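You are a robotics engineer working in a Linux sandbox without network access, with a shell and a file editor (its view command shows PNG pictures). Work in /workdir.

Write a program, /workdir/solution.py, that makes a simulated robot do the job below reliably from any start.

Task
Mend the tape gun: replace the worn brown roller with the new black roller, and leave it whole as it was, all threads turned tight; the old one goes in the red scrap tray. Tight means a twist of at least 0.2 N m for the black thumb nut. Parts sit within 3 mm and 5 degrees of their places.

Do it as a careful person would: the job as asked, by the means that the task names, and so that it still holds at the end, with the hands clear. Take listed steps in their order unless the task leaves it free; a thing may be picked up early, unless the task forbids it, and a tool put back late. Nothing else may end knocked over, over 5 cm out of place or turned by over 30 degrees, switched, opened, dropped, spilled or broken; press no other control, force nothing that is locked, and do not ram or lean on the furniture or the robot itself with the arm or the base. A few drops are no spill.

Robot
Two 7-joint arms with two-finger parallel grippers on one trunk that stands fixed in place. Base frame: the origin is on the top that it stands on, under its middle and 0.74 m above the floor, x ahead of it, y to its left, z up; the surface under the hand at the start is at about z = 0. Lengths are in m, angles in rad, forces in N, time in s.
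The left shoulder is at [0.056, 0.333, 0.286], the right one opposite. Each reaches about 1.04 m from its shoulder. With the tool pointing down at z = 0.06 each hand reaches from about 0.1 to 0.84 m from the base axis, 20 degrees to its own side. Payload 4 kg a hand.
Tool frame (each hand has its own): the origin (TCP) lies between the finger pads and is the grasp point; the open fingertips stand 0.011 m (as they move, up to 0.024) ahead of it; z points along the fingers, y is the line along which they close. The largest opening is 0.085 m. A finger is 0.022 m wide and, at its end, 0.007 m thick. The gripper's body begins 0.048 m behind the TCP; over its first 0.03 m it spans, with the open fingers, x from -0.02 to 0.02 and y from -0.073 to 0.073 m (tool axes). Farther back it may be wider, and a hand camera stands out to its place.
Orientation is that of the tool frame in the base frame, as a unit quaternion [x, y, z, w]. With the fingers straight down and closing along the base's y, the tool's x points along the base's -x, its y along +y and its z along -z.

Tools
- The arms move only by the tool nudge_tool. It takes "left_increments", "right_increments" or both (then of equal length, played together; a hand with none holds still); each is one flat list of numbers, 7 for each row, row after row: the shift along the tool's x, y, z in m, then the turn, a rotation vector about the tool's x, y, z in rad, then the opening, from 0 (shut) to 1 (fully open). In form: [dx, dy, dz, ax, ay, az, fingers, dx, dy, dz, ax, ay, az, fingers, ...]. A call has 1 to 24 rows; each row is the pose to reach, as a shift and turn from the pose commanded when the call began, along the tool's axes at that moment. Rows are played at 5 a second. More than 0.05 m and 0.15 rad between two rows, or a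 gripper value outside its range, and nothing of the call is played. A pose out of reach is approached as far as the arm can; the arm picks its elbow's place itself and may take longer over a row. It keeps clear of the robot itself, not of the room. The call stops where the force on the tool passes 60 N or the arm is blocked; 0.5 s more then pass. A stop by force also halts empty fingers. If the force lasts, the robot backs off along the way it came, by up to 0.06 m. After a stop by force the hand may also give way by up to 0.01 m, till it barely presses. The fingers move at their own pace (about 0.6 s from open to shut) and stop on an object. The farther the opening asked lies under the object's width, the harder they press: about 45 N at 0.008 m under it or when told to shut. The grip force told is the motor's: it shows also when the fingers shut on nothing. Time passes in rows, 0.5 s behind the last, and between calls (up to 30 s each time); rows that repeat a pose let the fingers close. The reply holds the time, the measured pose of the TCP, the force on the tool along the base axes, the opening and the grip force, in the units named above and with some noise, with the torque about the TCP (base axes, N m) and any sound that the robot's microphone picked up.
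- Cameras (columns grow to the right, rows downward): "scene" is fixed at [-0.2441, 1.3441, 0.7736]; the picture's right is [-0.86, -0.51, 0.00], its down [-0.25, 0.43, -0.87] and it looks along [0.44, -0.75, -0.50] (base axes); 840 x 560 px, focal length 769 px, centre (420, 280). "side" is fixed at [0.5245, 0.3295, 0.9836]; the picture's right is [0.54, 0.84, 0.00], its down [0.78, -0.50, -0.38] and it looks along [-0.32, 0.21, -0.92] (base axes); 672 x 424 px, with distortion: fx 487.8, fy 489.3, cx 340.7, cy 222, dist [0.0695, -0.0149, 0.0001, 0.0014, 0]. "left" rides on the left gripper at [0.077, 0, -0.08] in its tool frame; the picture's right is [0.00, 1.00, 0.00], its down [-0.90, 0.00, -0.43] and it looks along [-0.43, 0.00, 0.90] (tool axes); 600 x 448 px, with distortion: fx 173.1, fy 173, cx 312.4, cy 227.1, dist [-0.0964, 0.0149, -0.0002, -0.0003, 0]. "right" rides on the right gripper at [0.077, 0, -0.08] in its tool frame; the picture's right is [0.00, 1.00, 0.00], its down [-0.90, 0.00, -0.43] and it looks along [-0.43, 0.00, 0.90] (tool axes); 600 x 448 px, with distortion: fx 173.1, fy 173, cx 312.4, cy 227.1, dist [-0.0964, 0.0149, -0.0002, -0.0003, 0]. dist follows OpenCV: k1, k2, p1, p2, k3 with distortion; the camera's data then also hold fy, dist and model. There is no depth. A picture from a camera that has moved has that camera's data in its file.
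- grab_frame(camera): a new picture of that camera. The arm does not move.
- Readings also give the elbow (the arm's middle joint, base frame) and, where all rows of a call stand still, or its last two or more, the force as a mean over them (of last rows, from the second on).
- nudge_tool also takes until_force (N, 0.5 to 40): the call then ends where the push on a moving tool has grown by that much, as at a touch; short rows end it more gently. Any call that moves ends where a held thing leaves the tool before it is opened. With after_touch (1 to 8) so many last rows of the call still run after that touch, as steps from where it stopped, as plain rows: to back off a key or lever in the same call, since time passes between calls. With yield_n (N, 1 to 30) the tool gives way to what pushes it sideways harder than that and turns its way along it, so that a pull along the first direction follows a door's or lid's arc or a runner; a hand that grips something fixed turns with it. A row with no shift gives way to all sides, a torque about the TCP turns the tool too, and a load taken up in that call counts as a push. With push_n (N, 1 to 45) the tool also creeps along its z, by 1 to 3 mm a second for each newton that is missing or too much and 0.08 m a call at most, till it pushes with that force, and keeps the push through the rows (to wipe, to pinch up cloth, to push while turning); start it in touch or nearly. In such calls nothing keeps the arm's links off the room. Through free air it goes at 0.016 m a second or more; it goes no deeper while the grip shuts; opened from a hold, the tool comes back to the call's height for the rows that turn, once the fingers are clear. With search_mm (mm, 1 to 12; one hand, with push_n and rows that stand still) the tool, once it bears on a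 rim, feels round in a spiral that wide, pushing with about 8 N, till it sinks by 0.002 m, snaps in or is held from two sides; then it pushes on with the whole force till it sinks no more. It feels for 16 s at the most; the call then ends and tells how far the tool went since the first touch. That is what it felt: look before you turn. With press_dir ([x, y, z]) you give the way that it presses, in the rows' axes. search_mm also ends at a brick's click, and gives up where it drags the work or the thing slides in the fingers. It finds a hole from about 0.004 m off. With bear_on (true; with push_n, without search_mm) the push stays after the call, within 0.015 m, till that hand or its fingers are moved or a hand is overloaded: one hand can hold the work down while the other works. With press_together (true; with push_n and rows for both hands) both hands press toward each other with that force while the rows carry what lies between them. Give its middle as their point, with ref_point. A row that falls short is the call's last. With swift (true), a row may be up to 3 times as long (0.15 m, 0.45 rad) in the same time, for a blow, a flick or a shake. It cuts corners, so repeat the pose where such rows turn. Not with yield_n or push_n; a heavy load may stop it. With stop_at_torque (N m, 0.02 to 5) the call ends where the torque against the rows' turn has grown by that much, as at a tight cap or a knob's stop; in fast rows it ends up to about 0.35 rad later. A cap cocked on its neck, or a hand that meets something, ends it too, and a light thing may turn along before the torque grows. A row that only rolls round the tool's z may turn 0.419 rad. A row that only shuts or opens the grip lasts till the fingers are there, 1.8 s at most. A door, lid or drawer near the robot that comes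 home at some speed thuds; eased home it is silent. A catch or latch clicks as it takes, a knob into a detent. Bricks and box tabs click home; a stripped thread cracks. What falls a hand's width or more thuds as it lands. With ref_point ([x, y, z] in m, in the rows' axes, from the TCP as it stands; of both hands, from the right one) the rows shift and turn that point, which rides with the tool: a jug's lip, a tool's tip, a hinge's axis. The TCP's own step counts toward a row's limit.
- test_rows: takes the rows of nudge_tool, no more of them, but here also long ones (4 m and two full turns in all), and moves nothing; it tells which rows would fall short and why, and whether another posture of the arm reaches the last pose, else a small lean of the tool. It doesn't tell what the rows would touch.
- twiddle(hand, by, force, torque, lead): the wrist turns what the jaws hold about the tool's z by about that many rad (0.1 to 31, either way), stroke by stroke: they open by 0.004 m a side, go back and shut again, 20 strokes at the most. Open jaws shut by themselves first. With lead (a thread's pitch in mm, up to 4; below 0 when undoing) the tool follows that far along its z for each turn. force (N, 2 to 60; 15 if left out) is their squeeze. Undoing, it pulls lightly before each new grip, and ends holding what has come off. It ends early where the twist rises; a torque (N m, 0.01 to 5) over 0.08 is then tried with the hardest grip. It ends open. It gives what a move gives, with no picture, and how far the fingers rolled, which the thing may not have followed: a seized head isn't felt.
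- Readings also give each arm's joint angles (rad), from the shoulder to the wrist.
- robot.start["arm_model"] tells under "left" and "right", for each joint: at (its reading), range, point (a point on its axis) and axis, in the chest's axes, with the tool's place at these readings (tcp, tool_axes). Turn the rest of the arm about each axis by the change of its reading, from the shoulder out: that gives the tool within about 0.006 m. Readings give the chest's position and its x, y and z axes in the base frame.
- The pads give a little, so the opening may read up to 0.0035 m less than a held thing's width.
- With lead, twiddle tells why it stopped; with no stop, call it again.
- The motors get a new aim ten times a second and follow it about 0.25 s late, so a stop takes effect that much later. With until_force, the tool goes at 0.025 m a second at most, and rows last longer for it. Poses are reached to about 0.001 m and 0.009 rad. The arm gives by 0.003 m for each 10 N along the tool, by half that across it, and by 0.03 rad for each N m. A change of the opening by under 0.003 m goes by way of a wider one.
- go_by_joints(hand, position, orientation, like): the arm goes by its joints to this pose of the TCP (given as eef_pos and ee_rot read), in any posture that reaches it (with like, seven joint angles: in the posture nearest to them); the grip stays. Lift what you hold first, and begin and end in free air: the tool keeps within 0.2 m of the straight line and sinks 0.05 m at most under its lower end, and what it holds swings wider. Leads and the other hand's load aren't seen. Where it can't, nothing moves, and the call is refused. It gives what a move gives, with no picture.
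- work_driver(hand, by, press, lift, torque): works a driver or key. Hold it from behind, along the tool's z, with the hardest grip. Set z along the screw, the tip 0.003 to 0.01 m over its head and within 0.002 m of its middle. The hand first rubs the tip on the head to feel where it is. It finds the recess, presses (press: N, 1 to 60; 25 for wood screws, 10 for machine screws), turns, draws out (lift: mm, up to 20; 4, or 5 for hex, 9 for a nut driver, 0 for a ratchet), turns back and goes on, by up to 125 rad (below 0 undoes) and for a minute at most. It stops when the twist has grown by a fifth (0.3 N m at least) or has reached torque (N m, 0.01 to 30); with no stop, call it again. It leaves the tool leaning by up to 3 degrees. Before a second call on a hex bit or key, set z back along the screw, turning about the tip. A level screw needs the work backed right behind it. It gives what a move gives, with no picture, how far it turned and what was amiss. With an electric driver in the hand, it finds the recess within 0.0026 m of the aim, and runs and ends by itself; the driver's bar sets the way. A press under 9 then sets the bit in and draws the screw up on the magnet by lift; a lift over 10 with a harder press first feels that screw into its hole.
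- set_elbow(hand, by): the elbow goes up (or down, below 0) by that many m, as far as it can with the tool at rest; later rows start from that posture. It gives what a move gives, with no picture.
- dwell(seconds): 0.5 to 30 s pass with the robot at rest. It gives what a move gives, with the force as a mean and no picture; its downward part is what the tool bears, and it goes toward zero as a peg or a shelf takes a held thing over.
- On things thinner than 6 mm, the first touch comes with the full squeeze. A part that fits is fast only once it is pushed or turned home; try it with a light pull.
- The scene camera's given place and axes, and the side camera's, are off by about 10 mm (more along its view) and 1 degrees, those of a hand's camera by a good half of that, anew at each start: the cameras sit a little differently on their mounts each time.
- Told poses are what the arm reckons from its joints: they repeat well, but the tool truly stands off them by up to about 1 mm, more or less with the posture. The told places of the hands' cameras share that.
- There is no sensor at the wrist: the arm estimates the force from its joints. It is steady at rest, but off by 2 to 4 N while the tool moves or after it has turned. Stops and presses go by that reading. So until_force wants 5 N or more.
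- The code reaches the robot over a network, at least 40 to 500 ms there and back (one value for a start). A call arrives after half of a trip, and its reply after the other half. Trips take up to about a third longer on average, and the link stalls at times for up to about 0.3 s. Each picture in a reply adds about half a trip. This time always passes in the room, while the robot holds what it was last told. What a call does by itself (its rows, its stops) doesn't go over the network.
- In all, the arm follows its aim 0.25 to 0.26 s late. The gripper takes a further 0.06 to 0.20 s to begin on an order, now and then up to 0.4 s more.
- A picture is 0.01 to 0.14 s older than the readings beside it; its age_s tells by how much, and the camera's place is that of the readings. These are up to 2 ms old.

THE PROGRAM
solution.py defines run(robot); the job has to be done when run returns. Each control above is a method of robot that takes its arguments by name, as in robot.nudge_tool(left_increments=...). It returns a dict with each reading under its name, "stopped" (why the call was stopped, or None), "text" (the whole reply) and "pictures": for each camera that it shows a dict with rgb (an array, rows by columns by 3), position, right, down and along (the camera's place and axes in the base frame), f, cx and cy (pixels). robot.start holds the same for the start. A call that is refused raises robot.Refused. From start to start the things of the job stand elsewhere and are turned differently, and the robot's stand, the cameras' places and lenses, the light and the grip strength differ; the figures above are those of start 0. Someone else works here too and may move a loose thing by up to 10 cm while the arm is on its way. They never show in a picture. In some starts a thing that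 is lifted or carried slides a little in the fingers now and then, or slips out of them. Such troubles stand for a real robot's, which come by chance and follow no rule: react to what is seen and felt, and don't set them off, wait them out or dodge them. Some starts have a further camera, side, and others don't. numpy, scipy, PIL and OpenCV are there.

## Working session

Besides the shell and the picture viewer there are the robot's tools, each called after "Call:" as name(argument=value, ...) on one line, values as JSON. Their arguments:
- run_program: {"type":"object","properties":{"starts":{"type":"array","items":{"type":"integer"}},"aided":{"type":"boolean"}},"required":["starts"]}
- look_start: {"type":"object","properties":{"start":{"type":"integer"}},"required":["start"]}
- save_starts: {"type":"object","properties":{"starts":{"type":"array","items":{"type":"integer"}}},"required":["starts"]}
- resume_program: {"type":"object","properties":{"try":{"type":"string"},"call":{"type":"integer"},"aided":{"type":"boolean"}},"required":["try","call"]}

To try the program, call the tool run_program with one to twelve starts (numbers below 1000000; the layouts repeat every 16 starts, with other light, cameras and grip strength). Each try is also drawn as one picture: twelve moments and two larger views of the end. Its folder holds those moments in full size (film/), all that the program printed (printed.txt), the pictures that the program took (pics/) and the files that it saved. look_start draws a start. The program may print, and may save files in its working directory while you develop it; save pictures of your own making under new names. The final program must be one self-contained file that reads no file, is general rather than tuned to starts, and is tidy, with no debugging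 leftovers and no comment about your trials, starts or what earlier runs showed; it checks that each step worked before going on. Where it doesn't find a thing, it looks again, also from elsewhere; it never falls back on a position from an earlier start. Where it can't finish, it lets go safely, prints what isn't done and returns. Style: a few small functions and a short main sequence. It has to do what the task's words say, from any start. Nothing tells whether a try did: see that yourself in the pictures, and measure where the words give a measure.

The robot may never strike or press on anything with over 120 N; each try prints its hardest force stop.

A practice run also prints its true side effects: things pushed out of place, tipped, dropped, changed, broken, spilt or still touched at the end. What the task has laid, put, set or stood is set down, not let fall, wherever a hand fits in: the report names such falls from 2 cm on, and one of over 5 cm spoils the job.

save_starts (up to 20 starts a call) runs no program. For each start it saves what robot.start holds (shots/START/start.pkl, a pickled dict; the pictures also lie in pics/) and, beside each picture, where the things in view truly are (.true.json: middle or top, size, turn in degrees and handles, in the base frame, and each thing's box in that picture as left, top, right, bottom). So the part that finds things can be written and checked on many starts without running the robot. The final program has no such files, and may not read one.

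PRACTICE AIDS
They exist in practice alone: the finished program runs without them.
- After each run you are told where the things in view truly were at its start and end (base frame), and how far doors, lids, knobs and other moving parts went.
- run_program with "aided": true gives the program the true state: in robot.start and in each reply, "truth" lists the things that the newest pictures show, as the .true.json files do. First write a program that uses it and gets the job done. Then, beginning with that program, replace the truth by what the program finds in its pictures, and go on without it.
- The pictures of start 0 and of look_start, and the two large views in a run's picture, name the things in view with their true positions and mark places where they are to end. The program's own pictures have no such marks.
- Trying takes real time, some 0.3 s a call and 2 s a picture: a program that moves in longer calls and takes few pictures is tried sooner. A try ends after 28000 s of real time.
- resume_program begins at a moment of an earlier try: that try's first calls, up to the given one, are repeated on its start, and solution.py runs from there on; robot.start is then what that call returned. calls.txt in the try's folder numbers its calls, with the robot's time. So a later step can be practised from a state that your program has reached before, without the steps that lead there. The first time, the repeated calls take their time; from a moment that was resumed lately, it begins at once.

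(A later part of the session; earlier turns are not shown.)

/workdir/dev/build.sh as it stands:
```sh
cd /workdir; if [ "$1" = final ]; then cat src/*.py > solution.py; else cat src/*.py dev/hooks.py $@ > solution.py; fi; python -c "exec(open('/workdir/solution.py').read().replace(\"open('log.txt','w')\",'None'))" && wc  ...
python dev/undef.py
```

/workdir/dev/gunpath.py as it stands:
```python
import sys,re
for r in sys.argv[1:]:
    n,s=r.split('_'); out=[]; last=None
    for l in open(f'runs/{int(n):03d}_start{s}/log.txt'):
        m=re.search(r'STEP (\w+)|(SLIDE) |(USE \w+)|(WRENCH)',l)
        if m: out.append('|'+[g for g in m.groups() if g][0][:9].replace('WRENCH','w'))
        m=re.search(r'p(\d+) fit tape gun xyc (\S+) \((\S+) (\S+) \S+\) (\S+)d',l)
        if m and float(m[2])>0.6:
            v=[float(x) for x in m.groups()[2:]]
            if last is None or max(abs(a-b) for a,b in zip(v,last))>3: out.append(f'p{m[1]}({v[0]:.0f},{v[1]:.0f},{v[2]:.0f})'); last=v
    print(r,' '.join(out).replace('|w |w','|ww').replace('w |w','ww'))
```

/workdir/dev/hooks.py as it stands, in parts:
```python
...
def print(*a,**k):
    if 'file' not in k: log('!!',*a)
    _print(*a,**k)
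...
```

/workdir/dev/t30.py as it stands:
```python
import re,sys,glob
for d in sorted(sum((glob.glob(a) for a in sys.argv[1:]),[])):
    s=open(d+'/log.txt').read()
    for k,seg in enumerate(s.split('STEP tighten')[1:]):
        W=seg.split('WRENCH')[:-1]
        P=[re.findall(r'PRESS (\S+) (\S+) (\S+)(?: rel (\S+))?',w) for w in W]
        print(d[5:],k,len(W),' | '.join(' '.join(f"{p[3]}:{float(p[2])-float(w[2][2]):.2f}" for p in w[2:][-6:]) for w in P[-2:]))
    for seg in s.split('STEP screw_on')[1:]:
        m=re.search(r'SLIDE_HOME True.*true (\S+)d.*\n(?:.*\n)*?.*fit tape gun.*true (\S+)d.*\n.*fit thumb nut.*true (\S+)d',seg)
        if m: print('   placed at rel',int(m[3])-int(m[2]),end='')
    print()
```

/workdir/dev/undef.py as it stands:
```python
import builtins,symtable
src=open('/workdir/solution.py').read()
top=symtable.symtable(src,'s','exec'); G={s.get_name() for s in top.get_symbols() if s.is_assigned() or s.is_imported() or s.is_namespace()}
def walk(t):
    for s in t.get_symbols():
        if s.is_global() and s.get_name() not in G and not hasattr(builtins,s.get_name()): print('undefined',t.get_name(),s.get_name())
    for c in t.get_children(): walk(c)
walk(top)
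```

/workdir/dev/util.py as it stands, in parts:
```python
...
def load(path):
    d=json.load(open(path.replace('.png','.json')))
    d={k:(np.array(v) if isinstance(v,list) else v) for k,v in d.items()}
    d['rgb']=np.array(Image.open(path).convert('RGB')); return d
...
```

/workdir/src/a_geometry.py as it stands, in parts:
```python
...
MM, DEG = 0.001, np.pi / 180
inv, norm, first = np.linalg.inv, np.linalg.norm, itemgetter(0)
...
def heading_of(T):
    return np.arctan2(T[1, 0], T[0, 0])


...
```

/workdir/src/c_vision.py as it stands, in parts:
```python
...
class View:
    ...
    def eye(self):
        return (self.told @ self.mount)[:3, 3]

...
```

```bash
cd /workdir; tail -n1 runs/036_*/log.txt; grep -n -B32 -A3 '!!' runs/036_start126/log.txt | cut -c1-210; python dev/t30.py 'runs/036_*'; python dev/gunpath.py 36_126 | cut -c1-200 | head -30
```

```text
==> runs/036_start123/log.txt <==
[1135 1598s] END rt 3358

==> runs/036_start126/log.txt <==
[1208 1426s] END rt 3114
237-[495 642s]   p130 fit blue guard xyzb 0.88 (146.8 -63.3 87.2) 12.4d tilt 0.8 err (1.0 0.7 0.7) true 12d 0 
238-[498 647s]    call {'until_force': 5} (129.0 -70.1 64.6) F [-0.3, -0.2, 0.7] T 0.19 w 0.0399 43.8 STOP 
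239-[501 650s]   p131 fit blue guard xyc 0.92 (146.3 -64.5 0.0) 11.8d tilt 0.0 err (0.2 0.6 0.2) true 12d 0 
240-[501 650s] STEP scrap worn roller rt 1415
241-[507 654s]   p132 fit tape gun xyc 1.00 (187.7 149.9 0.0) 12.2d tilt 0.0 err (-0.3 1.3 0.0) true 12d 0 
242-[509 656s]   p133 fit tape gun xyc 1.00 (187.8 149.7 0.0) 12.2d tilt 0.0 err (-0.2 1.1 0.0) true 12d 0 
243-[514 662s]   p134 fit tape gun xyzabc 0.98 (187.9 149.7 0.2) 12.2d tilt 0.7 err (0.2 1.0 -0.5) true 12d 0 
244-[515 665s]   TAKE  (162.5 142.3 64.9) 12.4d tilt 0.2 err (-0.5 2.2 -0.1) true 14d 0 tool (162.5 142.0 115.0) h 72 lean 0 w 0.0281 g 44.1
245-[516 668s]   CARRY worn roller 1 goals -> (240.5 -75.7 99.7) -9.4d tilt 0.3 err (0.6 1.5 -0.3) true -8d 0 h 51 lean -0
246-[517 668s]   p135 fit worn roller xyzb 0.92 (240.5 -75.8 100.3) -9.4d tilt 0.2 err (0.5 1.3 0.3) true -8d 0 
247-[517 668s]   p135 fit red scrap tray xyc 0.99 (242.2 -75.0 0.0) 80.6d tilt 0.0 err (1.2 1.0 0.0) true -100d 0 
248-[520 674s]    call {'until_force': 5} (242.5 -74.3 54.0) F [-1.1, 0.8, 0.6] T -0.05 w 0.0281 43.7 STOP 
249-[523 677s]   p136 fit worn roller xy 0.88 (241.4 -75.0 4.0) -9.4d tilt 0.0 err (0.4 1.0 0.0) true -8d 0 
250-[523 677s] STEP put_on new roller rt 1453
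251-[526 679s]    test right hand would fall short: row 3, 4, 5, 6, 7 (row 3: the arm would meet the other arm; short by 0.123 m and 0.192 rad; another p
252-[527 679s]    test right hand would fall short: row 3, 4, 5, 6, 7, 8 (row 3: the arm would meet the other arm; short by 0.092 m and 0.192 rad; anothe
253-[528 679s]    test right hand would fall short: row 6, 7, 8 (row 6: the arm would meet the other arm; short by 0.107 m and 0.663 rad; another posture
254-[532 683s]   p137 fit new roller xy 1.00 (156.7 450.0 0.0) 0.0d tilt 0.0 err (-0.3 1.0 0.0) true -56d 0 
255-[534 685s]   p138 fit new roller xy 1.00 (156.2 449.9 0.0) 0.0d tilt 0.0 err (-0.8 0.9 0.0) true -56d 0 
256-[537 689s]   TAKE  (156.2 449.9 0.0) 0.0d tilt 0.0 err (-1.8 0.9 0.0) true -56d 0 tool (161.5 444.2 47.9) h -45 lean -24 w 0.0275 g 44.4
257-[538 694s]   CARRY new roller 1 goals -> (162.8 142.7 102.8) 117.0d tilt 0.4 err (-1.1 -1.4 -0.2) true 61d 0 h 72 lean -24
258-[539 694s]   p139 fit new roller xyzb 1.00 (163.0 142.7 101.7) 117.0d tilt 0.7 err (-0.9 -1.6 -1.3) true 61d 0 
259-[539 694s]   p139 fit tape gun xyc 0.98 (187.2 148.8 0.0) 12.6d tilt 0.0 err (-0.7 0.6 0.0) true 13d 0 
260-[541 696s]   p140 fit new roller xyzb 0.99 (162.4 141.0 64.2) 117.6d tilt 0.3 err (-0.7 -1.0 -0.8) true 62d 0 
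261-[541 696s]   p140 fit tape gun xyc 0.99 (187.4 149.0 0.0) 12.3d tilt 0.0 err (-0.5 0.6 0.0) true 13d 0 
262-[544 700s]    call {'until_force': 5} (165.5 149.9 107.4) F [0.2, 1.0, 0.7] T -0.02 w 0.0275 44.3 STOP 
263-[546 718s]    call {'push_n': 8, 'search_mm': 3} (167.1 146.7 107.6) F [4.0, 2.7, 9.8] T -0.07 w 0.0275 43.5  ['the right tool went since the first touch: [0.0015, -0.0033, 0.0]']
264-[546 718s]   FEED False (164.8 139.0 59.0) 116.3d tilt 0.4 err (-0.3 -1.1 -1.0) true 60d 0 tool (167.1 146.7 107.6) h 71 lean -24 w 0.0275 g 43.5
265-[561 735s]   CARRY new roller 4 goals -> (350.4 -161.4 101.6) 42.2d tilt 0.2 err (-1.7 0.6 -1.4) true -18d 4 h -3 lean -24
266-[562 735s]   p144 fit new roller xyzb 1.00 (349.1 -161.0 101.0) 42.2d tilt 2.0 err (-2.1 1.0 -2.1) true -18d 3 
267-[565 742s]    call {'until_force': 5} (357.8 -160.6 48.2) F [0.0, -0.4, 0.3] T 0.12 w 0.0269 43.0 STOP 
268-[568 745s]   p145 fit new roller xy 1.00 (352.5 -160.0 0.0) 42.3d tilt 0.0 err (0.5 1.0 -0.0) true -17d 0 
269:[568 745s] !! put_on: the new roller does not go onto its pins
270-[574 749s]   p146 fit new roller xy 1.00 (352.5 -159.7 0.0) 42.3d tilt 0.0 err (0.5 1.3 -0.0) true -17d 0 
271-[576 750s]   p147 fit new roller xy 1.00 (352.5 -159.9 0.0) 42.3d tilt 0.0 err (0.5 1.1 -0.0) true -17d 0 
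272-[579 755s]   TAKE  (352.5 -159.9 0.0) 42.3d tilt 0.0 err (0.5 1.1 -0.0) true -17d 0 tool (352.4 -160.0 50.3) h 28 lean -0 w 0.0269 g 43.8
036_start123 0 6 23:-0.01 14:0.04 5:0.29 -4:0.08 -13:0.27 -22:0.27 | -22:0.00 -30:0.01 -39:0.20 -47:0.15 -55:0.32 -58:0.46
036_start123 1 6 67:0.30 58:0.23 49:0.04 41:0.26 31:0.31 23:0.19 | 14:0.08 5:0.03 -3:0.27 -11:0.37 -18:0.47 -20:0.25
   placed at rel -22   placed at rel 23
036_start126 0 6 68:0.03 60:0.06 50:0.13 41:0.07 32:0.30 24:0.24 | 23:0.00 15:0.11 7:0.05 -2:0.12 -9:0.34 -12:0.28
036_start126 1 6 67:-0.03 58:-0.05 49:-0.06 40:0.00 31:0.02 22:0.17 | 23:0.00 15:0.25 6:0.18 -2:0.20 -9:0.35 -14:0.39
   placed at rel 22   placed at rel 22
36_126 |unscrew |USE right p5(163,168,-0) p6(164,165,-0) |SLIDE p23(175,145,-1) |w p39(178,146,-1) p40(180,142,-0) p42(178,146,-0) p44(183,145,-0) p45(178,146,1) p47(179,142,3) p48(182,141,3) p49(186,
```

```bash
cd /workdir; sh dev/build.sh final; cp solution.py sol_final_037.py; grep -n -i -E "truth|open\(|pickle|trial|earlier|debug" solution.py
```

```text
1278 solution.py
```

Call:
run_program(starts=[134,135,136,137,138,139,140,141,142,143,144,145], aided=false)

```text
start 134: the program ran to its end; ended at 1426 s after 1135 calls; force stops 0; side effects: none; picture: runs/037_start134/film.png
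truly, at the start (base frame, m): orange tape gun middle [0.357, 0.168, 0.036], turned -37.0 degrees; new black roller middle [0.473, 0.466, 0.023], turned -71.0 degrees; blue guard middle [0.322, 0.24, 0.029], turned -37.0 degrees; orange side cover middle [0.322, 0.232, 0.063], turned -37.0 degrees; black thumb nut middle [0.356, 0.259, 0.065], turned -37.0 degrees; black thumb nut middle [0.305, 0.192, 0.065], turned -37.0 degrees; worn brown roller middle [0.309, 0.239, 0.027], turned -37.0 degrees; red scrap tray top [0.109, 0.095, 0.004], turned -159.0 degrees; tape gun leaflet middle [0.534, -0.021, 0.133], turned -134.0 degrees; green spares tray middle [0.508, 0.379, 0.011], turned -145.0 degrees; red scrap tray middle [0.109, 0.095, 0.011], turned -159.0 degrees
truly, at the end (base frame, m): orange tape gun middle [0.358, 0.168, 0.036], turned -38.0 degrees; new black roller middle [0.309, 0.24, 0.027], turned -118.0 degrees; blue guard middle [0.323, 0.24, 0.029], turned -38.0 degrees; orange side cover middle [0.322, 0.233, 0.063], turned -38.0 degrees; black thumb nut middle [0.357, 0.259, 0.065], turned -8.0 degrees; black thumb nut middle [0.305, 0.193, 0.065], turned -64.0 degrees; worn brown roller middle [0.109, 0.095, 0.027], turned -82.0 degrees; red scrap tray top [0.109, 0.095, 0.004], turned -159.0 degrees; tape gun leaflet middle [0.534, -0.021, 0.133], turned -134.0 degrees; green spares tray middle [0.508, 0.379, 0.011], turned -145.0 degrees; red scrap tray middle [0.109, 0.095, 0.011], turned -159.0 degrees

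start 135: the program ran to its end; ended at 1580 s after 1163 calls; force stops 0; side effects: none; picture: runs/037_start135/film.png
truly, at the start (base frame, m): orange tape gun middle [0.234, 0.172, 0.036], turned -5.0 degrees; new black roller middle [0.386, 0.324, 0.023], turned 98.0 degrees; blue guard middle [0.165, 0.213, 0.029], turned -5.0 degrees; orange side cover middle [0.17, 0.206, 0.063], turned -5.0 degrees; black thumb nut middle [0.184, 0.247, 0.065], turned -5.0 degrees; black thumb nut middle [0.177, 0.163, 0.065], turned -5.0 degrees; worn brown roller middle [0.155, 0.206, 0.027], turned -5.0 degrees; red scrap tray top [0.219, -0.036, 0.004], turned -94.0 degrees; red scrap tray middle [0.219, -0.036, 0.011], turned -94.0 degrees; tape gun leaflet middle [0.604, 0.228, 0.133], turned -86.0 degrees; green spares tray middle [0.255, 0.394, 0.011], turned -96.0 degrees
truly, at the end (base frame, m): orange tape gun middle [0.235, 0.172, 0.036], turned -6.0 degrees; new black roller middle [0.156, 0.207, 0.027], turned 125.0 degrees; blue guard middle [0.167, 0.214, 0.029], turned -6.0 degrees; orange side cover middle [0.171, 0.208, 0.063], turned -5.0 degrees; black thumb nut middle [0.186, 0.248, 0.065], turned -10.0 degrees; black thumb nut middle [0.178, 0.165, 0.065], turned -21.0 degrees; worn brown roller middle [0.22, -0.035, 0.027], turned -4.0 degrees; red scrap tray top [0.219, -0.036, 0.004], turned -94.0 degrees; green spares tray middle [0.255, 0.394, 0.011], turned -96.0 degrees; red scrap tray middle [0.219, -0.036, 0.011], turned -94.0 degrees

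start 136: the program ran to its end; ended at 1477 s after 1192 calls; force stops 0; side effects: none; picture: runs/037_start136/film.png
truly, at the start (base frame, m): orange tape gun middle [0.247, 0.275, 0.036], turned 1.0 degrees; new black roller middle [0.268, 0.464, 0.027], turned 70.0 degrees; blue guard middle [0.174, 0.31, 0.029], turned 1.0 degrees; orange side cover middle [0.179, 0.303, 0.063], turned 1.0 degrees; black thumb nut middle [0.19, 0.346, 0.065], turned 1.0 degrees; black thumb nut middle [0.191, 0.262, 0.065], turned 1.0 degrees; worn brown roller middle [0.165, 0.301, 0.027], turned 1.0 degrees; red scrap tray top [0.214, 0.063, 0.004], turned -105.0 degrees; tape gun leaflet middle [0.575, 0.356, 0.133], turned -86.0 degrees; green spares tray middle [0.251, 0.492, 0.011], turned -105.0 degrees; red scrap tray middle [0.214, 0.063, 0.011], turned -105.0 degrees; thermal printer middle [0.31, -0.275, 0.068], turned -90.0 degrees
truly, at the end (base frame, m): orange tape gun middle [0.248, 0.276, 0.036], turned 0.0 degrees; new black roller middle [0.165, 0.303, 0.027], turned 88.0 degrees; blue guard middle [0.175, 0.311, 0.029], turned 1.0 degrees; orange side cover middle [0.18, 0.305, 0.063], turned 0.0 degrees; black thumb nut middle [0.191, 0.347, 0.065], turned -11.0 degrees; black thumb nut middle [0.192, 0.263, 0.065], turned -14.0 degrees; worn brown roller middle [0.213, 0.062, 0.027], turned 1.0 degrees; red scrap tray top [0.214, 0.063, 0.004], turned -105.0 degrees; red scrap tray middle [0.214, 0.063, 0.011], turned -105.0 degrees; green spares tray middle [0.251, 0.491, 0.011], turned -105.0 degrees

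start 137: the program ran to its end; ended at 1263 s after 1109 calls; force stops 0; side effects: none; picture: runs/037_start137/film.png
truly, at the start (base frame, m): orange tape gun middle [0.214, 0.076, 0.036], turned -9.0 degrees; new black roller middle [0.188, 0.264, 0.023], turned 147.0 degrees; blue guard middle [0.148, 0.123, 0.029], turned -9.0 degrees; orange side cover middle [0.152, 0.115, 0.063], turned -9.0 degrees; black thumb nut middle [0.17, 0.155, 0.065], turned -9.0 degrees; black thumb nut middle [0.156, 0.072, 0.065], turned -9.0 degrees; worn brown roller middle [0.137, 0.116, 0.027], turned -9.0 degrees; red scrap tray top [0.292, -0.167, 0.004], turned -83.0 degrees; tape gun leaflet middle [0.486, 0.092, 0.133], turned -86.0 degrees; red scrap tray middle [0.292, -0.167, 0.011], turned -83.0 degrees; green spares tray middle [0.309, 0.297, 0.011], turned -89.0 degrees
truly, at the end (base frame, m): orange tape gun middle [0.214, 0.077, 0.036], turned -10.0 degrees; new black roller middle [0.138, 0.118, 0.027], turned 137.0 degrees; blue guard middle [0.15, 0.124, 0.029], turned -10.0 degrees; orange side cover middle [0.153, 0.117, 0.063], turned -10.0 degrees; black thumb nut middle [0.171, 0.156, 0.065], turned -21.0 degrees; black thumb nut middle [0.157, 0.074, 0.065], turned -22.0 degrees; worn brown roller middle [0.291, -0.167, 0.027], turned -24.0 degrees; red scrap tray top [0.292, -0.167, 0.004], turned -83.0 degrees; tape gun leaflet middle [0.486, 0.092, 0.133], turned -86.0 degrees; green spares tray middle [0.309, 0.297, 0.011], turned -89.0 degrees; red scrap tray middle [0.292, -0.167, 0.011], turned -83.0 degrees

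start 138: the program ran to its end; ended at 1510 s after 1160 calls; force stops 0; side effects: none; picture: runs/037_start138/film.png
truly, at the start (base frame, m): orange tape gun middle [0.287, 0.47, 0.036], turned 1.0 degrees; new black roller middle [0.406, 0.624, 0.023], turned 14.0 degrees; blue guard middle [0.214, 0.504, 0.029], turned 1.0 degrees; orange side cover middle [0.219, 0.497, 0.063], turned 1.0 degrees; black thumb nut middle [0.229, 0.54, 0.065], turned 1.0 degrees; black thumb nut middle [0.231, 0.456, 0.065], turned 1.0 degrees; worn brown roller middle [0.204, 0.495, 0.027], turned 1.0 degrees; red scrap tray top [0.298, 0.248, 0.004], turned -66.0 degrees; green spares tray middle [0.235, 0.699, 0.011], turned -65.0 degrees; thermal printer middle [0.31, -0.075, 0.068], turned -90.0 degrees; red scrap tray middle [0.298, 0.248, 0.011], turned -66.0 degrees
truly, at the end (base frame, m): orange tape gun middle [0.264, 0.48, 0.036], turned -28.0 degrees; new black roller middle [0.204, 0.542, 0.027], turned 18.0 degrees; blue guard middle [0.217, 0.544, 0.029], turned -27.0 degrees; orange side cover middle [0.218, 0.538, 0.063], turned -28.0 degrees; black thumb nut middle [0.247, 0.569, 0.065], turned -42.0 degrees; black thumb nut middle [0.209, 0.494, 0.065], turned -42.0 degrees; worn brown roller middle [0.298, 0.249, 0.027], turned -80.0 degrees; red scrap tray top [0.298, 0.248, 0.004], turned -66.0 degrees; small computer middle [0.295, -0.4, 0.036], turned -90.0 degrees; green spares tray middle [0.235, 0.699, 0.011], turned -65.0 degrees; thermal printer middle [0.31, -0.075, 0.068], turned -90.0 degrees; tape gun leaflet middle [0.56, 0.41, 0.133], turned -89.0 degrees; red scrap tray middle [0.298, 0.248, 0.011], turned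 -66.0 degrees; postal scale middle [0.3, -0.565, 0.04], turned -90.0 degrees
put_back: the left hand did not get where it was sent
put_back: the left hand did not get where it was sent
put_back: the left hand did not get where it was sent
put_back: the left hand did not get where it was sent
put_back: the left hand did not get where it was sent
put_back: the left hand did not get where it was sent
Not done: put back the tape gun

start 139: the program ran to its end; ended at 1255 s after 1100 calls; force stops 0; side effects: none; picture: runs/037_start139/film.png
truly, at the start (base frame, m): orange tape gun middle [0.269, 0.093, 0.036], turned -1.0 degrees; new black roller middle [0.189, 0.244, 0.023], turned -141.0 degrees; blue guard middle [0.197, 0.129, 0.029], turned -1.0 degrees; orange side cover middle [0.202, 0.123, 0.063], turned -1.0 degrees; black thumb nut middle [0.213, 0.165, 0.065], turned -1.0 degrees; black thumb nut middle [0.212, 0.081, 0.065], turned -1.0 degrees; worn brown roller middle [0.187, 0.121, 0.027], turned -1.0 degrees; red scrap tray top [0.288, -0.147, 0.004], turned -58.0 degrees; tape gun leaflet middle [0.591, 0.179, 0.133], turned -79.0 degrees; green spares tray middle [0.307, 0.295, 0.011], turned -98.0 degrees; red scrap tray middle [0.288, -0.147, 0.011], turned -58.0 degrees
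truly, at the end (base frame, m): orange tape gun middle [0.27, 0.093, 0.036], turned -1.0 degrees; new black roller middle [0.188, 0.122, 0.027], turned 144.0 degrees; blue guard middle [0.199, 0.13, 0.029], turned -1.0 degrees; orange side cover middle [0.203, 0.123, 0.063], turned -1.0 degrees; black thumb nut middle [0.216, 0.165, 0.065], turned 30.0 degrees; black thumb nut middle [0.214, 0.081, 0.065], turned -21.0 degrees; worn brown roller middle [0.288, -0.148, 0.027], turned 2.0 degrees; red scrap tray top [0.288, -0.147, 0.004], turned -58.0 degrees; thermal printer middle [0.31, -0.475, 0.068], turned -90.0 degrees; green spares tray middle [0.307, 0.295, 0.011], turned -98.0 degrees; red scrap tray middle [0.288, -0.147, 0.011], turned -58.0 degrees; tape gun leaflet middle [0.591, 0.179, 0.133], turned -79.0 degrees

start 140: the program ran to its end; ended at 1644 s after 1125 calls; force stops 0; side effects: none; picture: runs/037_start140/film.png
truly, at the start (base frame, m): orange tape gun middle [0.312, 0.21, 0.036], turned -52.0 degrees; new black roller middle [0.335, 0.397, 0.023], turned 65.0 degrees; blue guard middle [0.296, 0.289, 0.029], turned -52.0 degrees; orange side cover middle [0.294, 0.281, 0.063], turned -52.0 degrees; black thumb nut middle [0.334, 0.298, 0.065], turned -52.0 degrees; black thumb nut middle [0.268, 0.247, 0.065], turned -52.0 degrees; worn brown roller middle [0.284, 0.292, 0.027], turned -52.0 degrees; red scrap tray top [0.138, 0.087, 0.004], turned -111.0 degrees; tape gun leaflet middle [0.566, 0.05, 0.133], turned -153.0 degrees; red scrap tray middle [0.138, 0.087, 0.011], turned -111.0 degrees; green spares tray middle [0.478, 0.371, 0.011], turned -151.0 degrees
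truly, at the end (base frame, m): orange tape gun middle [0.313, 0.21, 0.036], turned -53.0 degrees; new black roller middle [0.286, 0.292, 0.027], turned 55.0 degrees; blue guard middle [0.299, 0.289, 0.029], turned -53.0 degrees; orange side cover middle [0.296, 0.281, 0.063], turned -54.0 degrees; black thumb nut middle [0.337, 0.297, 0.065], turned -60.0 degrees; black thumb nut middle [0.269, 0.247, 0.065], turned -65.0 degrees; worn brown roller middle [0.137, 0.087, 0.027], turned -34.0 degrees; red scrap tray top [0.138, 0.087, 0.004], turned -111.0 degrees; tape gun leaflet middle [0.566, 0.05, 0.133], turned -153.0 degrees; red scrap tray middle [0.138, 0.087, 0.011], turned -111.0 degrees; green spares tray middle [0.478, 0.371, 0.011], turned -151.0 degrees

start 141: the program ran to its end; ended at 1795 s after 1193 calls; force stops 0; side effects: none; picture: runs/037_start141/film.png
truly, at the start (base frame, m): orange tape gun middle [0.285, 0.073, 0.036], turned -4.0 degrees; new black roller middle [0.323, 0.405, 0.023], turned -39.0 degrees; blue guard middle [0.216, 0.114, 0.029], turned -4.0 degrees; orange side cover middle [0.22, 0.107, 0.063], turned -4.0 degrees; black thumb nut middle [0.234, 0.148, 0.065], turned -4.0 degrees; black thumb nut middle [0.228, 0.064, 0.065], turned -4.0 degrees; worn brown roller middle [0.205, 0.106, 0.027], turned -4.0 degrees; red scrap tray top [0.291, -0.146, 0.004], turned -109.0 degrees; tape gun leaflet middle [0.563, 0.02, 0.133], turned -88.0 degrees; green spares tray middle [0.249, 0.274, 0.011], turned -87.0 degrees; red scrap tray middle [0.291, -0.146, 0.011], turned -109.0 degrees
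truly, at the end (base frame, m): orange tape gun middle [0.288, 0.073, 0.036], turned -6.0 degrees; new black roller middle [0.208, 0.108, 0.027], turned -119.0 degrees; blue guard middle [0.219, 0.115, 0.029], turned -5.0 degrees; orange side cover middle [0.224, 0.108, 0.063], turned -6.0 degrees; black thumb nut middle [0.239, 0.149, 0.065], turned -18.0 degrees; black thumb nut middle [0.231, 0.065, 0.065], turned -28.0 degrees; worn brown roller middle [0.29, -0.147, 0.027], turned 10.0 degrees; red scrap tray top [0.291, -0.146, 0.004], turned -109.0 degrees; thermal printer middle [0.31, -0.475, 0.068], turned -90.0 degrees; green spares tray middle [0.249, 0.274, 0.011], turned -87.0 degrees; tape gun leaflet middle [0.563, 0.02, 0.133], turned -88.0 degrees; red scrap tray middle [0.291, -0.146, 0.011], turned -109.0 degrees
screw_on: the tape gun was not seen where it had been

start 142: the program ran to its end; ended at 1386 s after 1181 calls; force stops 0; side effects: none; picture: runs/037_start142/film.png
truly, at the start (base frame, m): orange tape gun middle [0.22, 0.135, 0.036], turned 0.0 degrees; new black roller middle [0.157, 0.449, 0.023], turned -56.0 degrees; blue guard middle [0.148, 0.171, 0.029], turned 0.0 degrees; orange side cover middle [0.153, 0.164, 0.063], turned 0.0 degrees; black thumb nut middle [0.164, 0.206, 0.065], turned 0.0 degrees; black thumb nut middle [0.164, 0.122, 0.065], turned 0.0 degrees; worn brown roller middle [0.138, 0.162, 0.027], turned 0.0 degrees; red scrap tray top [0.241, -0.076, 0.004], turned -100.0 degrees; tape gun leaflet middle [0.506, 0.127, 0.133], turned -102.0 degrees; red scrap tray middle [0.241, -0.076, 0.011], turned -100.0 degrees; green spares tray middle [0.257, 0.366, 0.011], turned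 -96.0 degrees
truly, at the end (base frame, m): orange tape gun middle [0.221, 0.135, 0.036], turned -1.0 degrees; new black roller middle [0.139, 0.164, 0.027], turned 47.0 degrees; blue guard middle [0.15, 0.173, 0.029], turned -1.0 degrees; orange side cover middle [0.154, 0.166, 0.063], turned -2.0 degrees; black thumb nut middle [0.167, 0.208, 0.065], turned -8.0 degrees; black thumb nut middle [0.165, 0.124, 0.065], turned -21.0 degrees; worn brown roller middle [0.242, -0.076, 0.027], turned -9.0 degrees; red scrap tray top [0.241, -0.076, 0.004], turned -100.0 degrees; green spares tray middle [0.257, 0.366, 0.011], turned -96.0 degrees; tape gun leaflet middle [0.506, 0.127, 0.133], turned -102.0 degrees; red scrap tray middle [0.241, -0.076, 0.011], turned -100.0 degrees

start 143: the program ran to its end; ended at 1269 s after 1126 calls; force stops 0; side effects: none; picture: runs/037_start143/film.png
truly, at the start (base frame, m): orange tape gun middle [0.311, 0.188, 0.036], turned 4.0 degrees; new black roller middle [0.405, 0.431, 0.023], turned 70.0 degrees; blue guard middle [0.236, 0.218, 0.029], turned 4.0 degrees; orange side cover middle [0.242, 0.212, 0.063], turned 4.0 degrees; black thumb nut middle [0.249, 0.255, 0.065], turned 4.0 degrees; black thumb nut middle [0.256, 0.171, 0.065], turned 4.0 degrees; worn brown roller middle [0.227, 0.209, 0.027], turned 4.0 degrees; red scrap tray top [0.232, -0.037, 0.004], turned -108.0 degrees; tape gun leaflet middle [0.555, 0.146, 0.133], turned -93.0 degrees; red scrap tray middle [0.232, -0.037, 0.011], turned -108.0 degrees; green spares tray middle [0.233, 0.396, 0.011], turned -98.0 degrees
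truly, at the end (base frame, m): orange tape gun middle [0.311, 0.188, 0.036], turned 4.0 degrees; new black roller middle [0.227, 0.209, 0.027], turned 27.0 degrees; blue guard middle [0.236, 0.219, 0.029], turned 4.0 degrees; orange side cover middle [0.241, 0.212, 0.063], turned 4.0 degrees; black thumb nut middle [0.25, 0.255, 0.065], turned -11.0 degrees; black thumb nut middle [0.256, 0.172, 0.065], turned -16.0 degrees; worn brown roller middle [0.232, -0.037, 0.027], turned -17.0 degrees; red scrap tray top [0.232, -0.037, 0.004], turned -108.0 degrees; tape gun leaflet middle [0.555, 0.146, 0.133], turned -93.0 degrees; green spares tray middle [0.233, 0.396, 0.011], turned -98.0 degrees; red scrap tray middle [0.232, -0.037, 0.011], turned -108.0 degrees

start 144: the program ran to its end; ended at 1415 s after 1199 calls; force stops 0; side effects: none; picture: runs/037_start144/film.png
truly, at the start (base frame, m): orange tape gun middle [0.279, 0.484, 0.036], turned 6.0 degrees; new black roller middle [0.384, 0.752, 0.023], turned -38.0 degrees; blue guard middle [0.203, 0.511, 0.029], turned 6.0 degrees; orange side cover middle [0.209, 0.505, 0.063], turned 6.0 degrees; black thumb nut middle [0.215, 0.548, 0.065], turned 6.0 degrees; black thumb nut middle [0.225, 0.465, 0.065], turned 6.0 degrees; worn brown roller middle [0.194, 0.502, 0.027], turned 6.0 degrees; red scrap tray top [0.256, 0.27, 0.004], turned -102.0 degrees; thermal printer middle [0.31, -0.075, 0.068], turned -90.0 degrees; tape gun leaflet middle [0.576, 0.409, 0.133], turned -105.0 degrees; green spares tray middle [0.245, 0.718, 0.011], turned -104.0 degrees; red scrap tray middle [0.256, 0.27, 0.011], turned -102.0 degrees; green plug middle [0.14, -0.161, 0.005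], turned 0.0 degrees
truly, at the end (base frame, m): orange tape gun middle [0.281, 0.485, 0.036], turned 5.0 degrees; new black roller middle [0.196, 0.504, 0.027], turned -77.0 degrees; blue guard middle [0.206, 0.514, 0.029], turned 5.0 degrees; orange side cover middle [0.211, 0.508, 0.063], turned 5.0 degrees; black thumb nut middle [0.218, 0.55, 0.065], turned -1.0 degrees; black thumb nut middle [0.226, 0.467, 0.065], turned -15.0 degrees; worn brown roller middle [0.256, 0.27, 0.027], turned -12.0 degrees; red scrap tray top [0.256, 0.27, 0.004], turned -102.0 degrees; small computer middle [0.295, -0.4, 0.036], turned -90.0 degrees; green spares tray middle [0.245, 0.718, 0.011], turned -104.0 degrees; thermal printer middle [0.31, -0.075, 0.068], turned -90.0 degrees; red scrap tray middle [0.256, 0.27, 0.011], turned -102.0 degrees; tape gun leaflet middle [0.576, 0.409, 0.133], turned -105.0 degrees; postal scale middle [0.3, -0.565, 0.04], turned -90.0 degrees
unscrew: the thumb nut slipped out of the fingers

start 145: the program ran to its end; ended at 1273 s after 1118 calls; force stops 0; side effects: none; picture: runs/037_start145/film.png
truly, at the start (base frame, m): orange tape gun middle [0.335, 0.27, 0.036], turned 0.0 degrees; new black roller middle [0.278, 0.474, 0.027], turned -134.0 degrees; blue guard middle [0.263, 0.305, 0.029], turned 0.0 degrees; orange side cover middle [0.268, 0.299, 0.063], turned 0.0 degrees; black thumb nut middle [0.279, 0.341, 0.065], turned 0.0 degrees; black thumb nut middle [0.279, 0.257, 0.065], turned 0.0 degrees; worn brown roller middle [0.253, 0.297, 0.027], turned 0.0 degrees; red scrap tray top [0.211, 0.065, 0.004], turned -113.0 degrees; tape gun leaflet middle [0.561, 0.247, 0.133], turned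 -88.0 degrees; green spares tray middle [0.242, 0.485, 0.011], turned -72.0 degrees; red scrap tray middle [0.211, 0.065, 0.011], turned -113.0 degrees; thermal printer middle [0.31, -0.275, 0.068], turned -90.0 degrees
truly, at the end (base frame, m): orange tape gun middle [0.335, 0.27, 0.036], turned -1.0 degrees; new black roller middle [0.253, 0.299, 0.027], turned -120.0 degrees; blue guard middle [0.264, 0.306, 0.029], turned -1.0 degrees; orange side cover middle [0.268, 0.299, 0.063], turned -1.0 degrees; black thumb nut middle [0.28, 0.342, 0.065], turned -11.0 degrees; black thumb nut middle [0.279, 0.258, 0.065], turned -13.0 degrees; worn brown roller middle [0.21, 0.065, 0.027], turned -7.0 degrees; red scrap tray top [0.211, 0.065, 0.004], turned -113.0 degrees; tape gun leaflet middle [0.561, 0.247, 0.133], turned -88.0 degrees; red scrap tray middle [0.211, 0.065, 0.011], turned -113.0 degrees; green spares tray middle [0.242, 0.485, 0.011], turned -72.0 degrees
```

View /workdir/runs/037_start138/film.png

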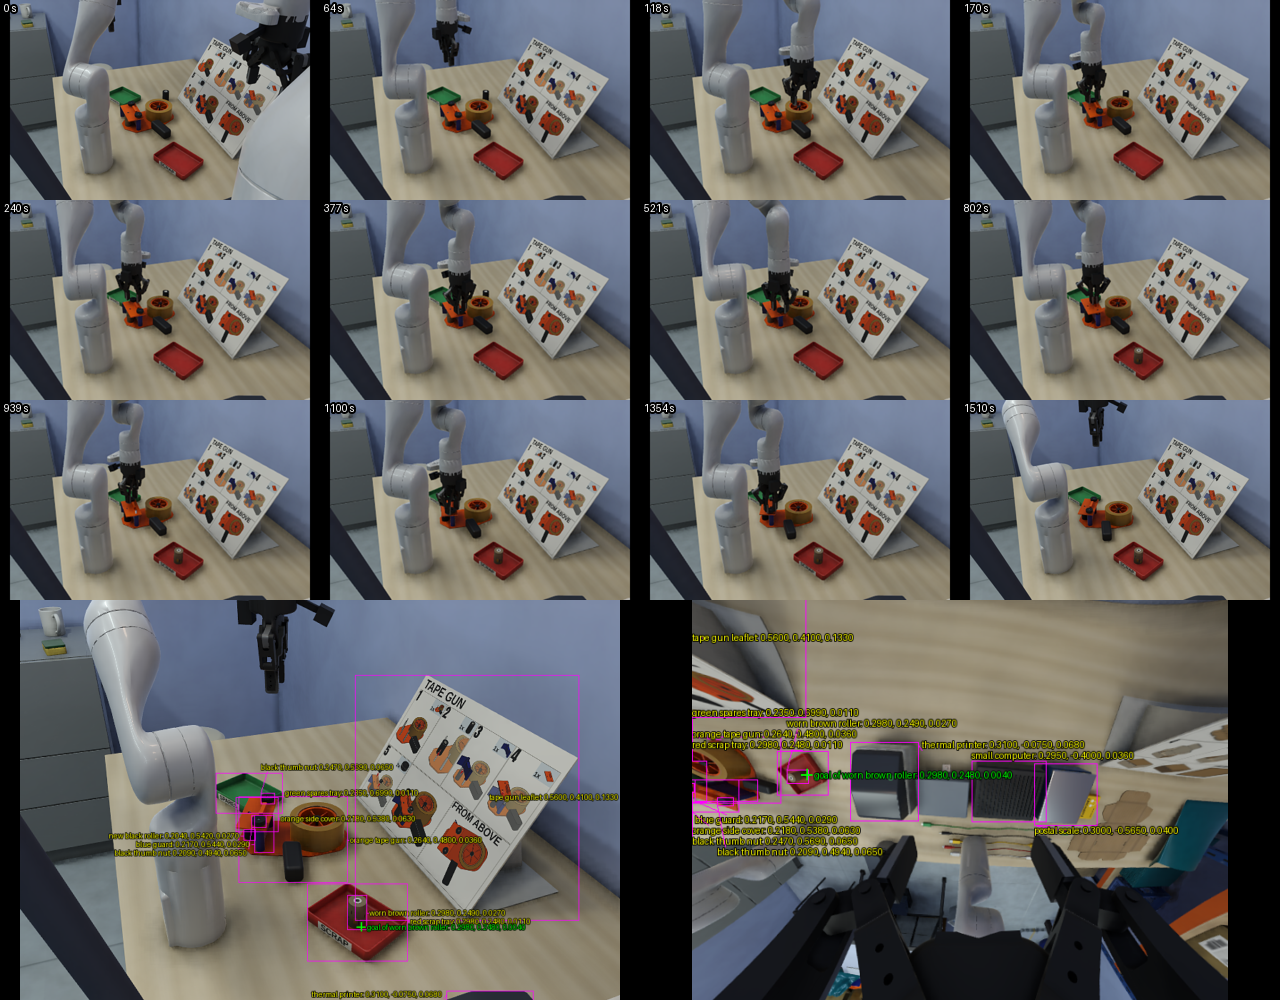

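View /workdir/runs/037_start139/film.png

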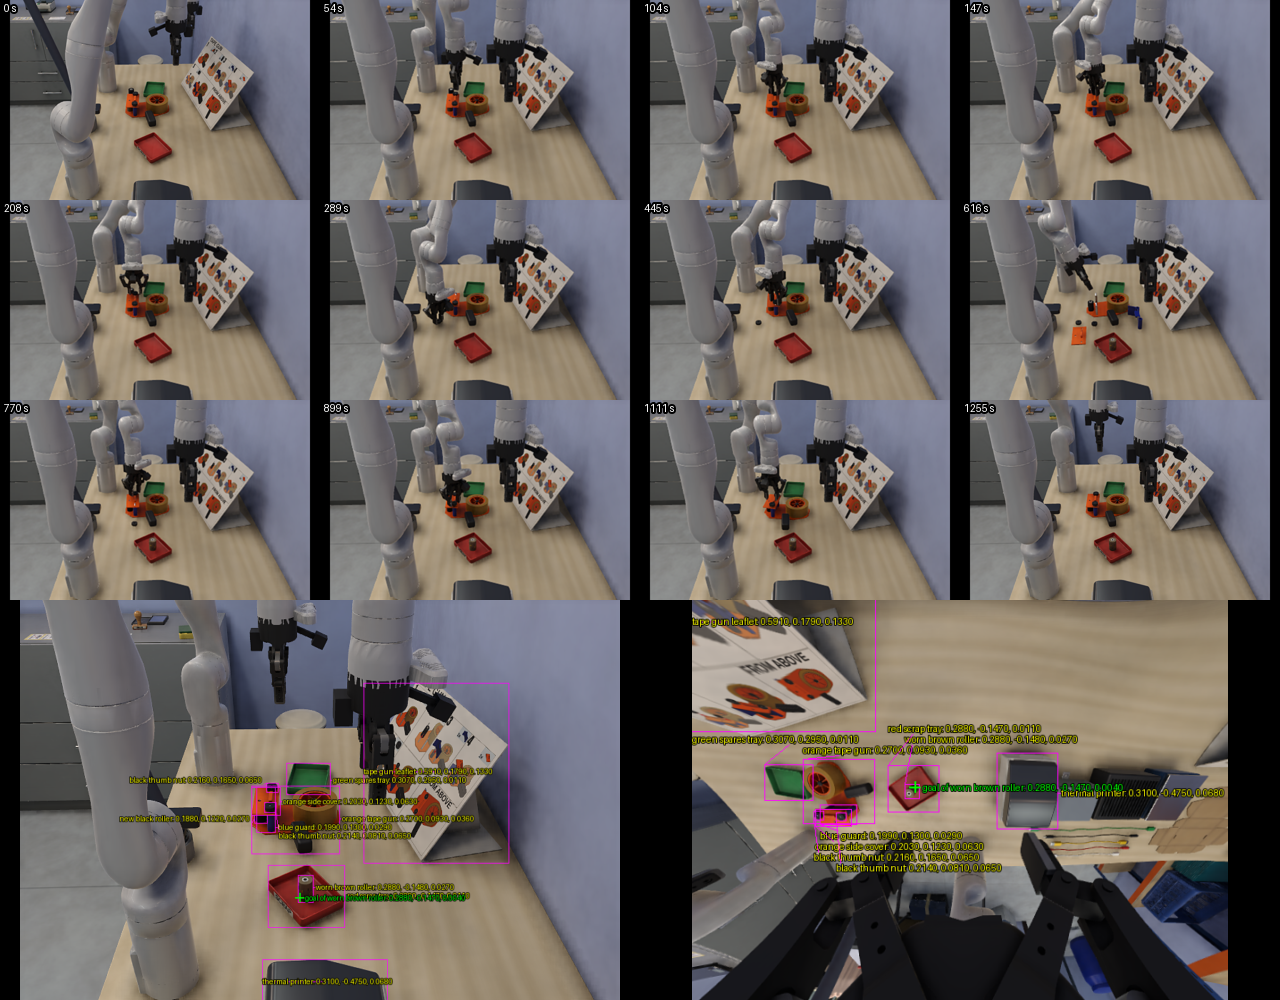

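```bash
cd /workdir; tail -n 52 runs/037_start138/calls.txt | tr '\n' ';'; ls runs/037_start138/pics | tail -n 24 | tr '\n' ' '; cat $(ls runs/037_start138/pics/*.json | tail -n1)
```

```text
1109 1443.1 s nudge_tool;1110 1443.3 s grab_frame;1111 1444.7 s nudge_tool;1112 1444.8 s grab_frame;1113 1447.4 s nudge_tool;1114 1447.6 s grab_frame;1115 1450.8 s nudge_tool;1116 1452.2 s nudge_tool;1117 1453.3 s nudge_tool;1118 1454.4 s nudge_tool;1119 1455.5 s nudge_tool;1120 1456.5 s nudge_tool;1121 1456.8 s grab_frame;1122 1458.2 s nudge_tool;1123 1458.3 s grab_frame;1124 1459.8 s nudge_tool;1125 1460.0 s grab_frame;1126 1461.3 s nudge_tool;1127 1461.5 s grab_frame;1128 1463.0 s nudge_tool;1129 1463.2 s grab_frame;1130 1465.6 s nudge_tool;1131 1465.8 s grab_frame;1132 1467.2 s nudge_tool;1133 1467.4 s grab_frame;1134 1469.1 s nudge_tool;1135 1471.1 s nudge_tool;1136 1471.3 s grab_frame;1137 1473.8 s nudge_tool;1138 1476.2 s nudge_tool;1139 1477.5 s nudge_tool;1140 1477.7 s grab_frame;1141 1480.2 s nudge_tool;1142 1482.5 s nudge_tool;1143 1483.8 s nudge_tool;1144 1484.0 s grab_frame;1145 1486.0 s nudge_tool;1146 1488.3 s nudge_tool;1147 1489.6 s nudge_tool;1148 1489.8 s grab_frame;1149 1491.7 s nudge_tool;1150 1494.0 s nudge_tool;1151 1495.3 s nudge_tool;1152 1495.5 s grab_frame;1153 1497.3 s nudge_tool;1154 1498.2 s nudge_tool;1155 1500.7 s nudge_tool;1156 1502.0 s nudge_tool;1157 1502.2 s grab_frame;1158 1504.1 s nudge_tool;1159 1506.4 s nudge_tool;1160 1510.1 s nudge_tool;972_left.json 972_left.png 974_left.json 974_left.png 976_left.json 976_left.png 978_left.json 978_left.png 980_left.json 980_left.png 987_left.json 987_left.png 989_left.json 989_left.png 991_left.json 991_left.png 993_left.json 993_left.png 995_left.json 995_left.png 997_left.json 997_left.png 999_left.json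 999_left.png {"position": [0.2858, 0.6362, 0.1672], "right": [0.8425, -0.5387, -0.0024], "down": [-0.4866, -0.7629, 0.4256], "along": [-0.2311, -0.3574, -0.9049], "f": 173.1, "cx": 312.4, "cy": 227.1, "fy": 173.0, "dist": [-0.0964, 0.0149, -0.0002, -0.0003, 0], "model": "radial", "age_s": 0.035}
```

```bash
cd /workdir; cat > dev/t32.py <<'EOF'
# tool poses from the pictures of an unaided run
import sys,glob,json,re
exec(open('src/a_geometry.py').read())
def tools(d):
    out=[]
    for f in sorted(glob.glob(d+'/pics/*.json'),key=lambda f:int(f.split('/')[-1].split('_')[0])):
        if 'left' not in f.split('/')[-1] and 'right' not in f.split('/')[-1]: continue
        j=json.load(open(f)); C=np.eye(4); C[:3]=np.transpose([j[k] for k in ('right','down','along','position')])
        M=np.eye(4); M[:3]=np.transpose([[0,1,0],[-0.903,0,-0.43],[-0.43,0,0.903],[0.077,0,-0.08]])
        out.append((f.split('/')[-1][:-5],C@inv(M)))
    return out
if __name__=='__main__':
    for n,T in tools(sys.argv[1]):
        if int(sys.argv[2])<=int(n.split('_')[0])<=int(sys.argv[3]): print(n,np.round(T[:3,3]/MM).astype(int),round(heading_of(T)/DEG),end=' | ')
EOF
python dev/t32.py runs/037_start141 560 870; echo; python - <<'EOF'
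import numpy as np
a=np.radians(-28); R=np.array([[np.cos(a),-np.sin(a)],[np.sin(a),np.cos(a)]]); p=np.array([0.228,0.5315])+R@[0.07,-0.086]
print('handle',p,'stretch',np.linalg.norm(np.r_[p,0.04+0.3095]-[0.06,0.33,0.286]))
EOF
```

```text
563_left [218  94 149] 4 | 565_left [218  96 138] 4 | 570_left [217  95 131] 4 | 572_left [217  95 121] 4 | 576_left [216  95 115] 4 | 582_left [152 -81 150] -86 | 584_left [151 -81  61] -86 | 589_left [233  97 150] -86 | 591_left [233  96 109] -86 | 595_left [233  96  98] -86 | 600_left [234  96 115] -86 | 606_left [151  10 149] -91 | 608_left [150  10  56] -91 | 613_left [230 140 149] -86 | 615_left [230 138 103] -86 | 620_left [230 138  93] -86 | 624_left [230 138 115] -86 | 626_left [231 137 149] -86 | 628_left [230 136 121] -85 | 635_left [231 137  91] -40 | 639_left [233 137  91] -41 | 643_left [236 137  90] -42 | 648_left [230 137  90] -88 | 652_left [231 136  90] -41 | 656_left [234 136  90] -42 | 661_left [230 137  89] -88 | 666_left [231 136  90] -41 | 670_left [235 137  90] -44 | 675_left [230 138  88] -89 | 679_left [270  36 330] 1 | 682_left [268 175 330] 1 | 686_left [225 138 150] -87 | 688_left [224 137 119] -86 | 694_left [224 136  89] -41 | 699_left [228 138  89] -43 | 704_left [224 138  88] -89 | 708_left [226 137  89] -42 | 712_left [229 137  88] -44 | 717_left [223 138  89] -90 | 721_left [224 138  88] -43 | 725_left [228 138  88] -45 | 730_left [224 138  87] -91 | 735_left [225 137  88] -44 | 739_left [229 136  88] -46 | 744_left [224 138  87] -92 | 748_left [226 136  87] -45 | 752_left [229 136  86] -47 | 757_left [225 138  86] -93 | 761_left [225 136  86] -46 | 765_left [229 137  87] -47 | 768_left [229 137 115] -47 | 774_left [221 -31 149] -41 | 776_left [222 -31  56] -41 | 781_left [227  52 150] -93 | 783_left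 [228  53 101] -93 | 787_left [228  52  91] -93 | 791_left [228  52 115] -93 | 793_left [231  53 150] -93 | 795_left [229  53 121] -93 | 801_left [230  53  90] -48 | 805_left [232  53  90] -48 | 809_left [235  53  91] -49 | 815_left [230  53  89] -94 | 819_left [230  51  90] -50 | 823_left [233  53  90] -50 | 827_left [233  51  90] -51 | 832_left [229  53  89] -95 | 836_left [229  53  89] -51 | 840_left [233  53  89] -52 | 845_left [230  54  89] -96 | 849_left [230  53  89] -52 | 854_left [233  54  88] -52 | 858_left [235  51  88] -52 | 863_left [229  53  88] -98 | 867_left [230  54  88] -53 | 
handle [0.24943178 0.4227035 ] stretch 0.22025118988619832
```

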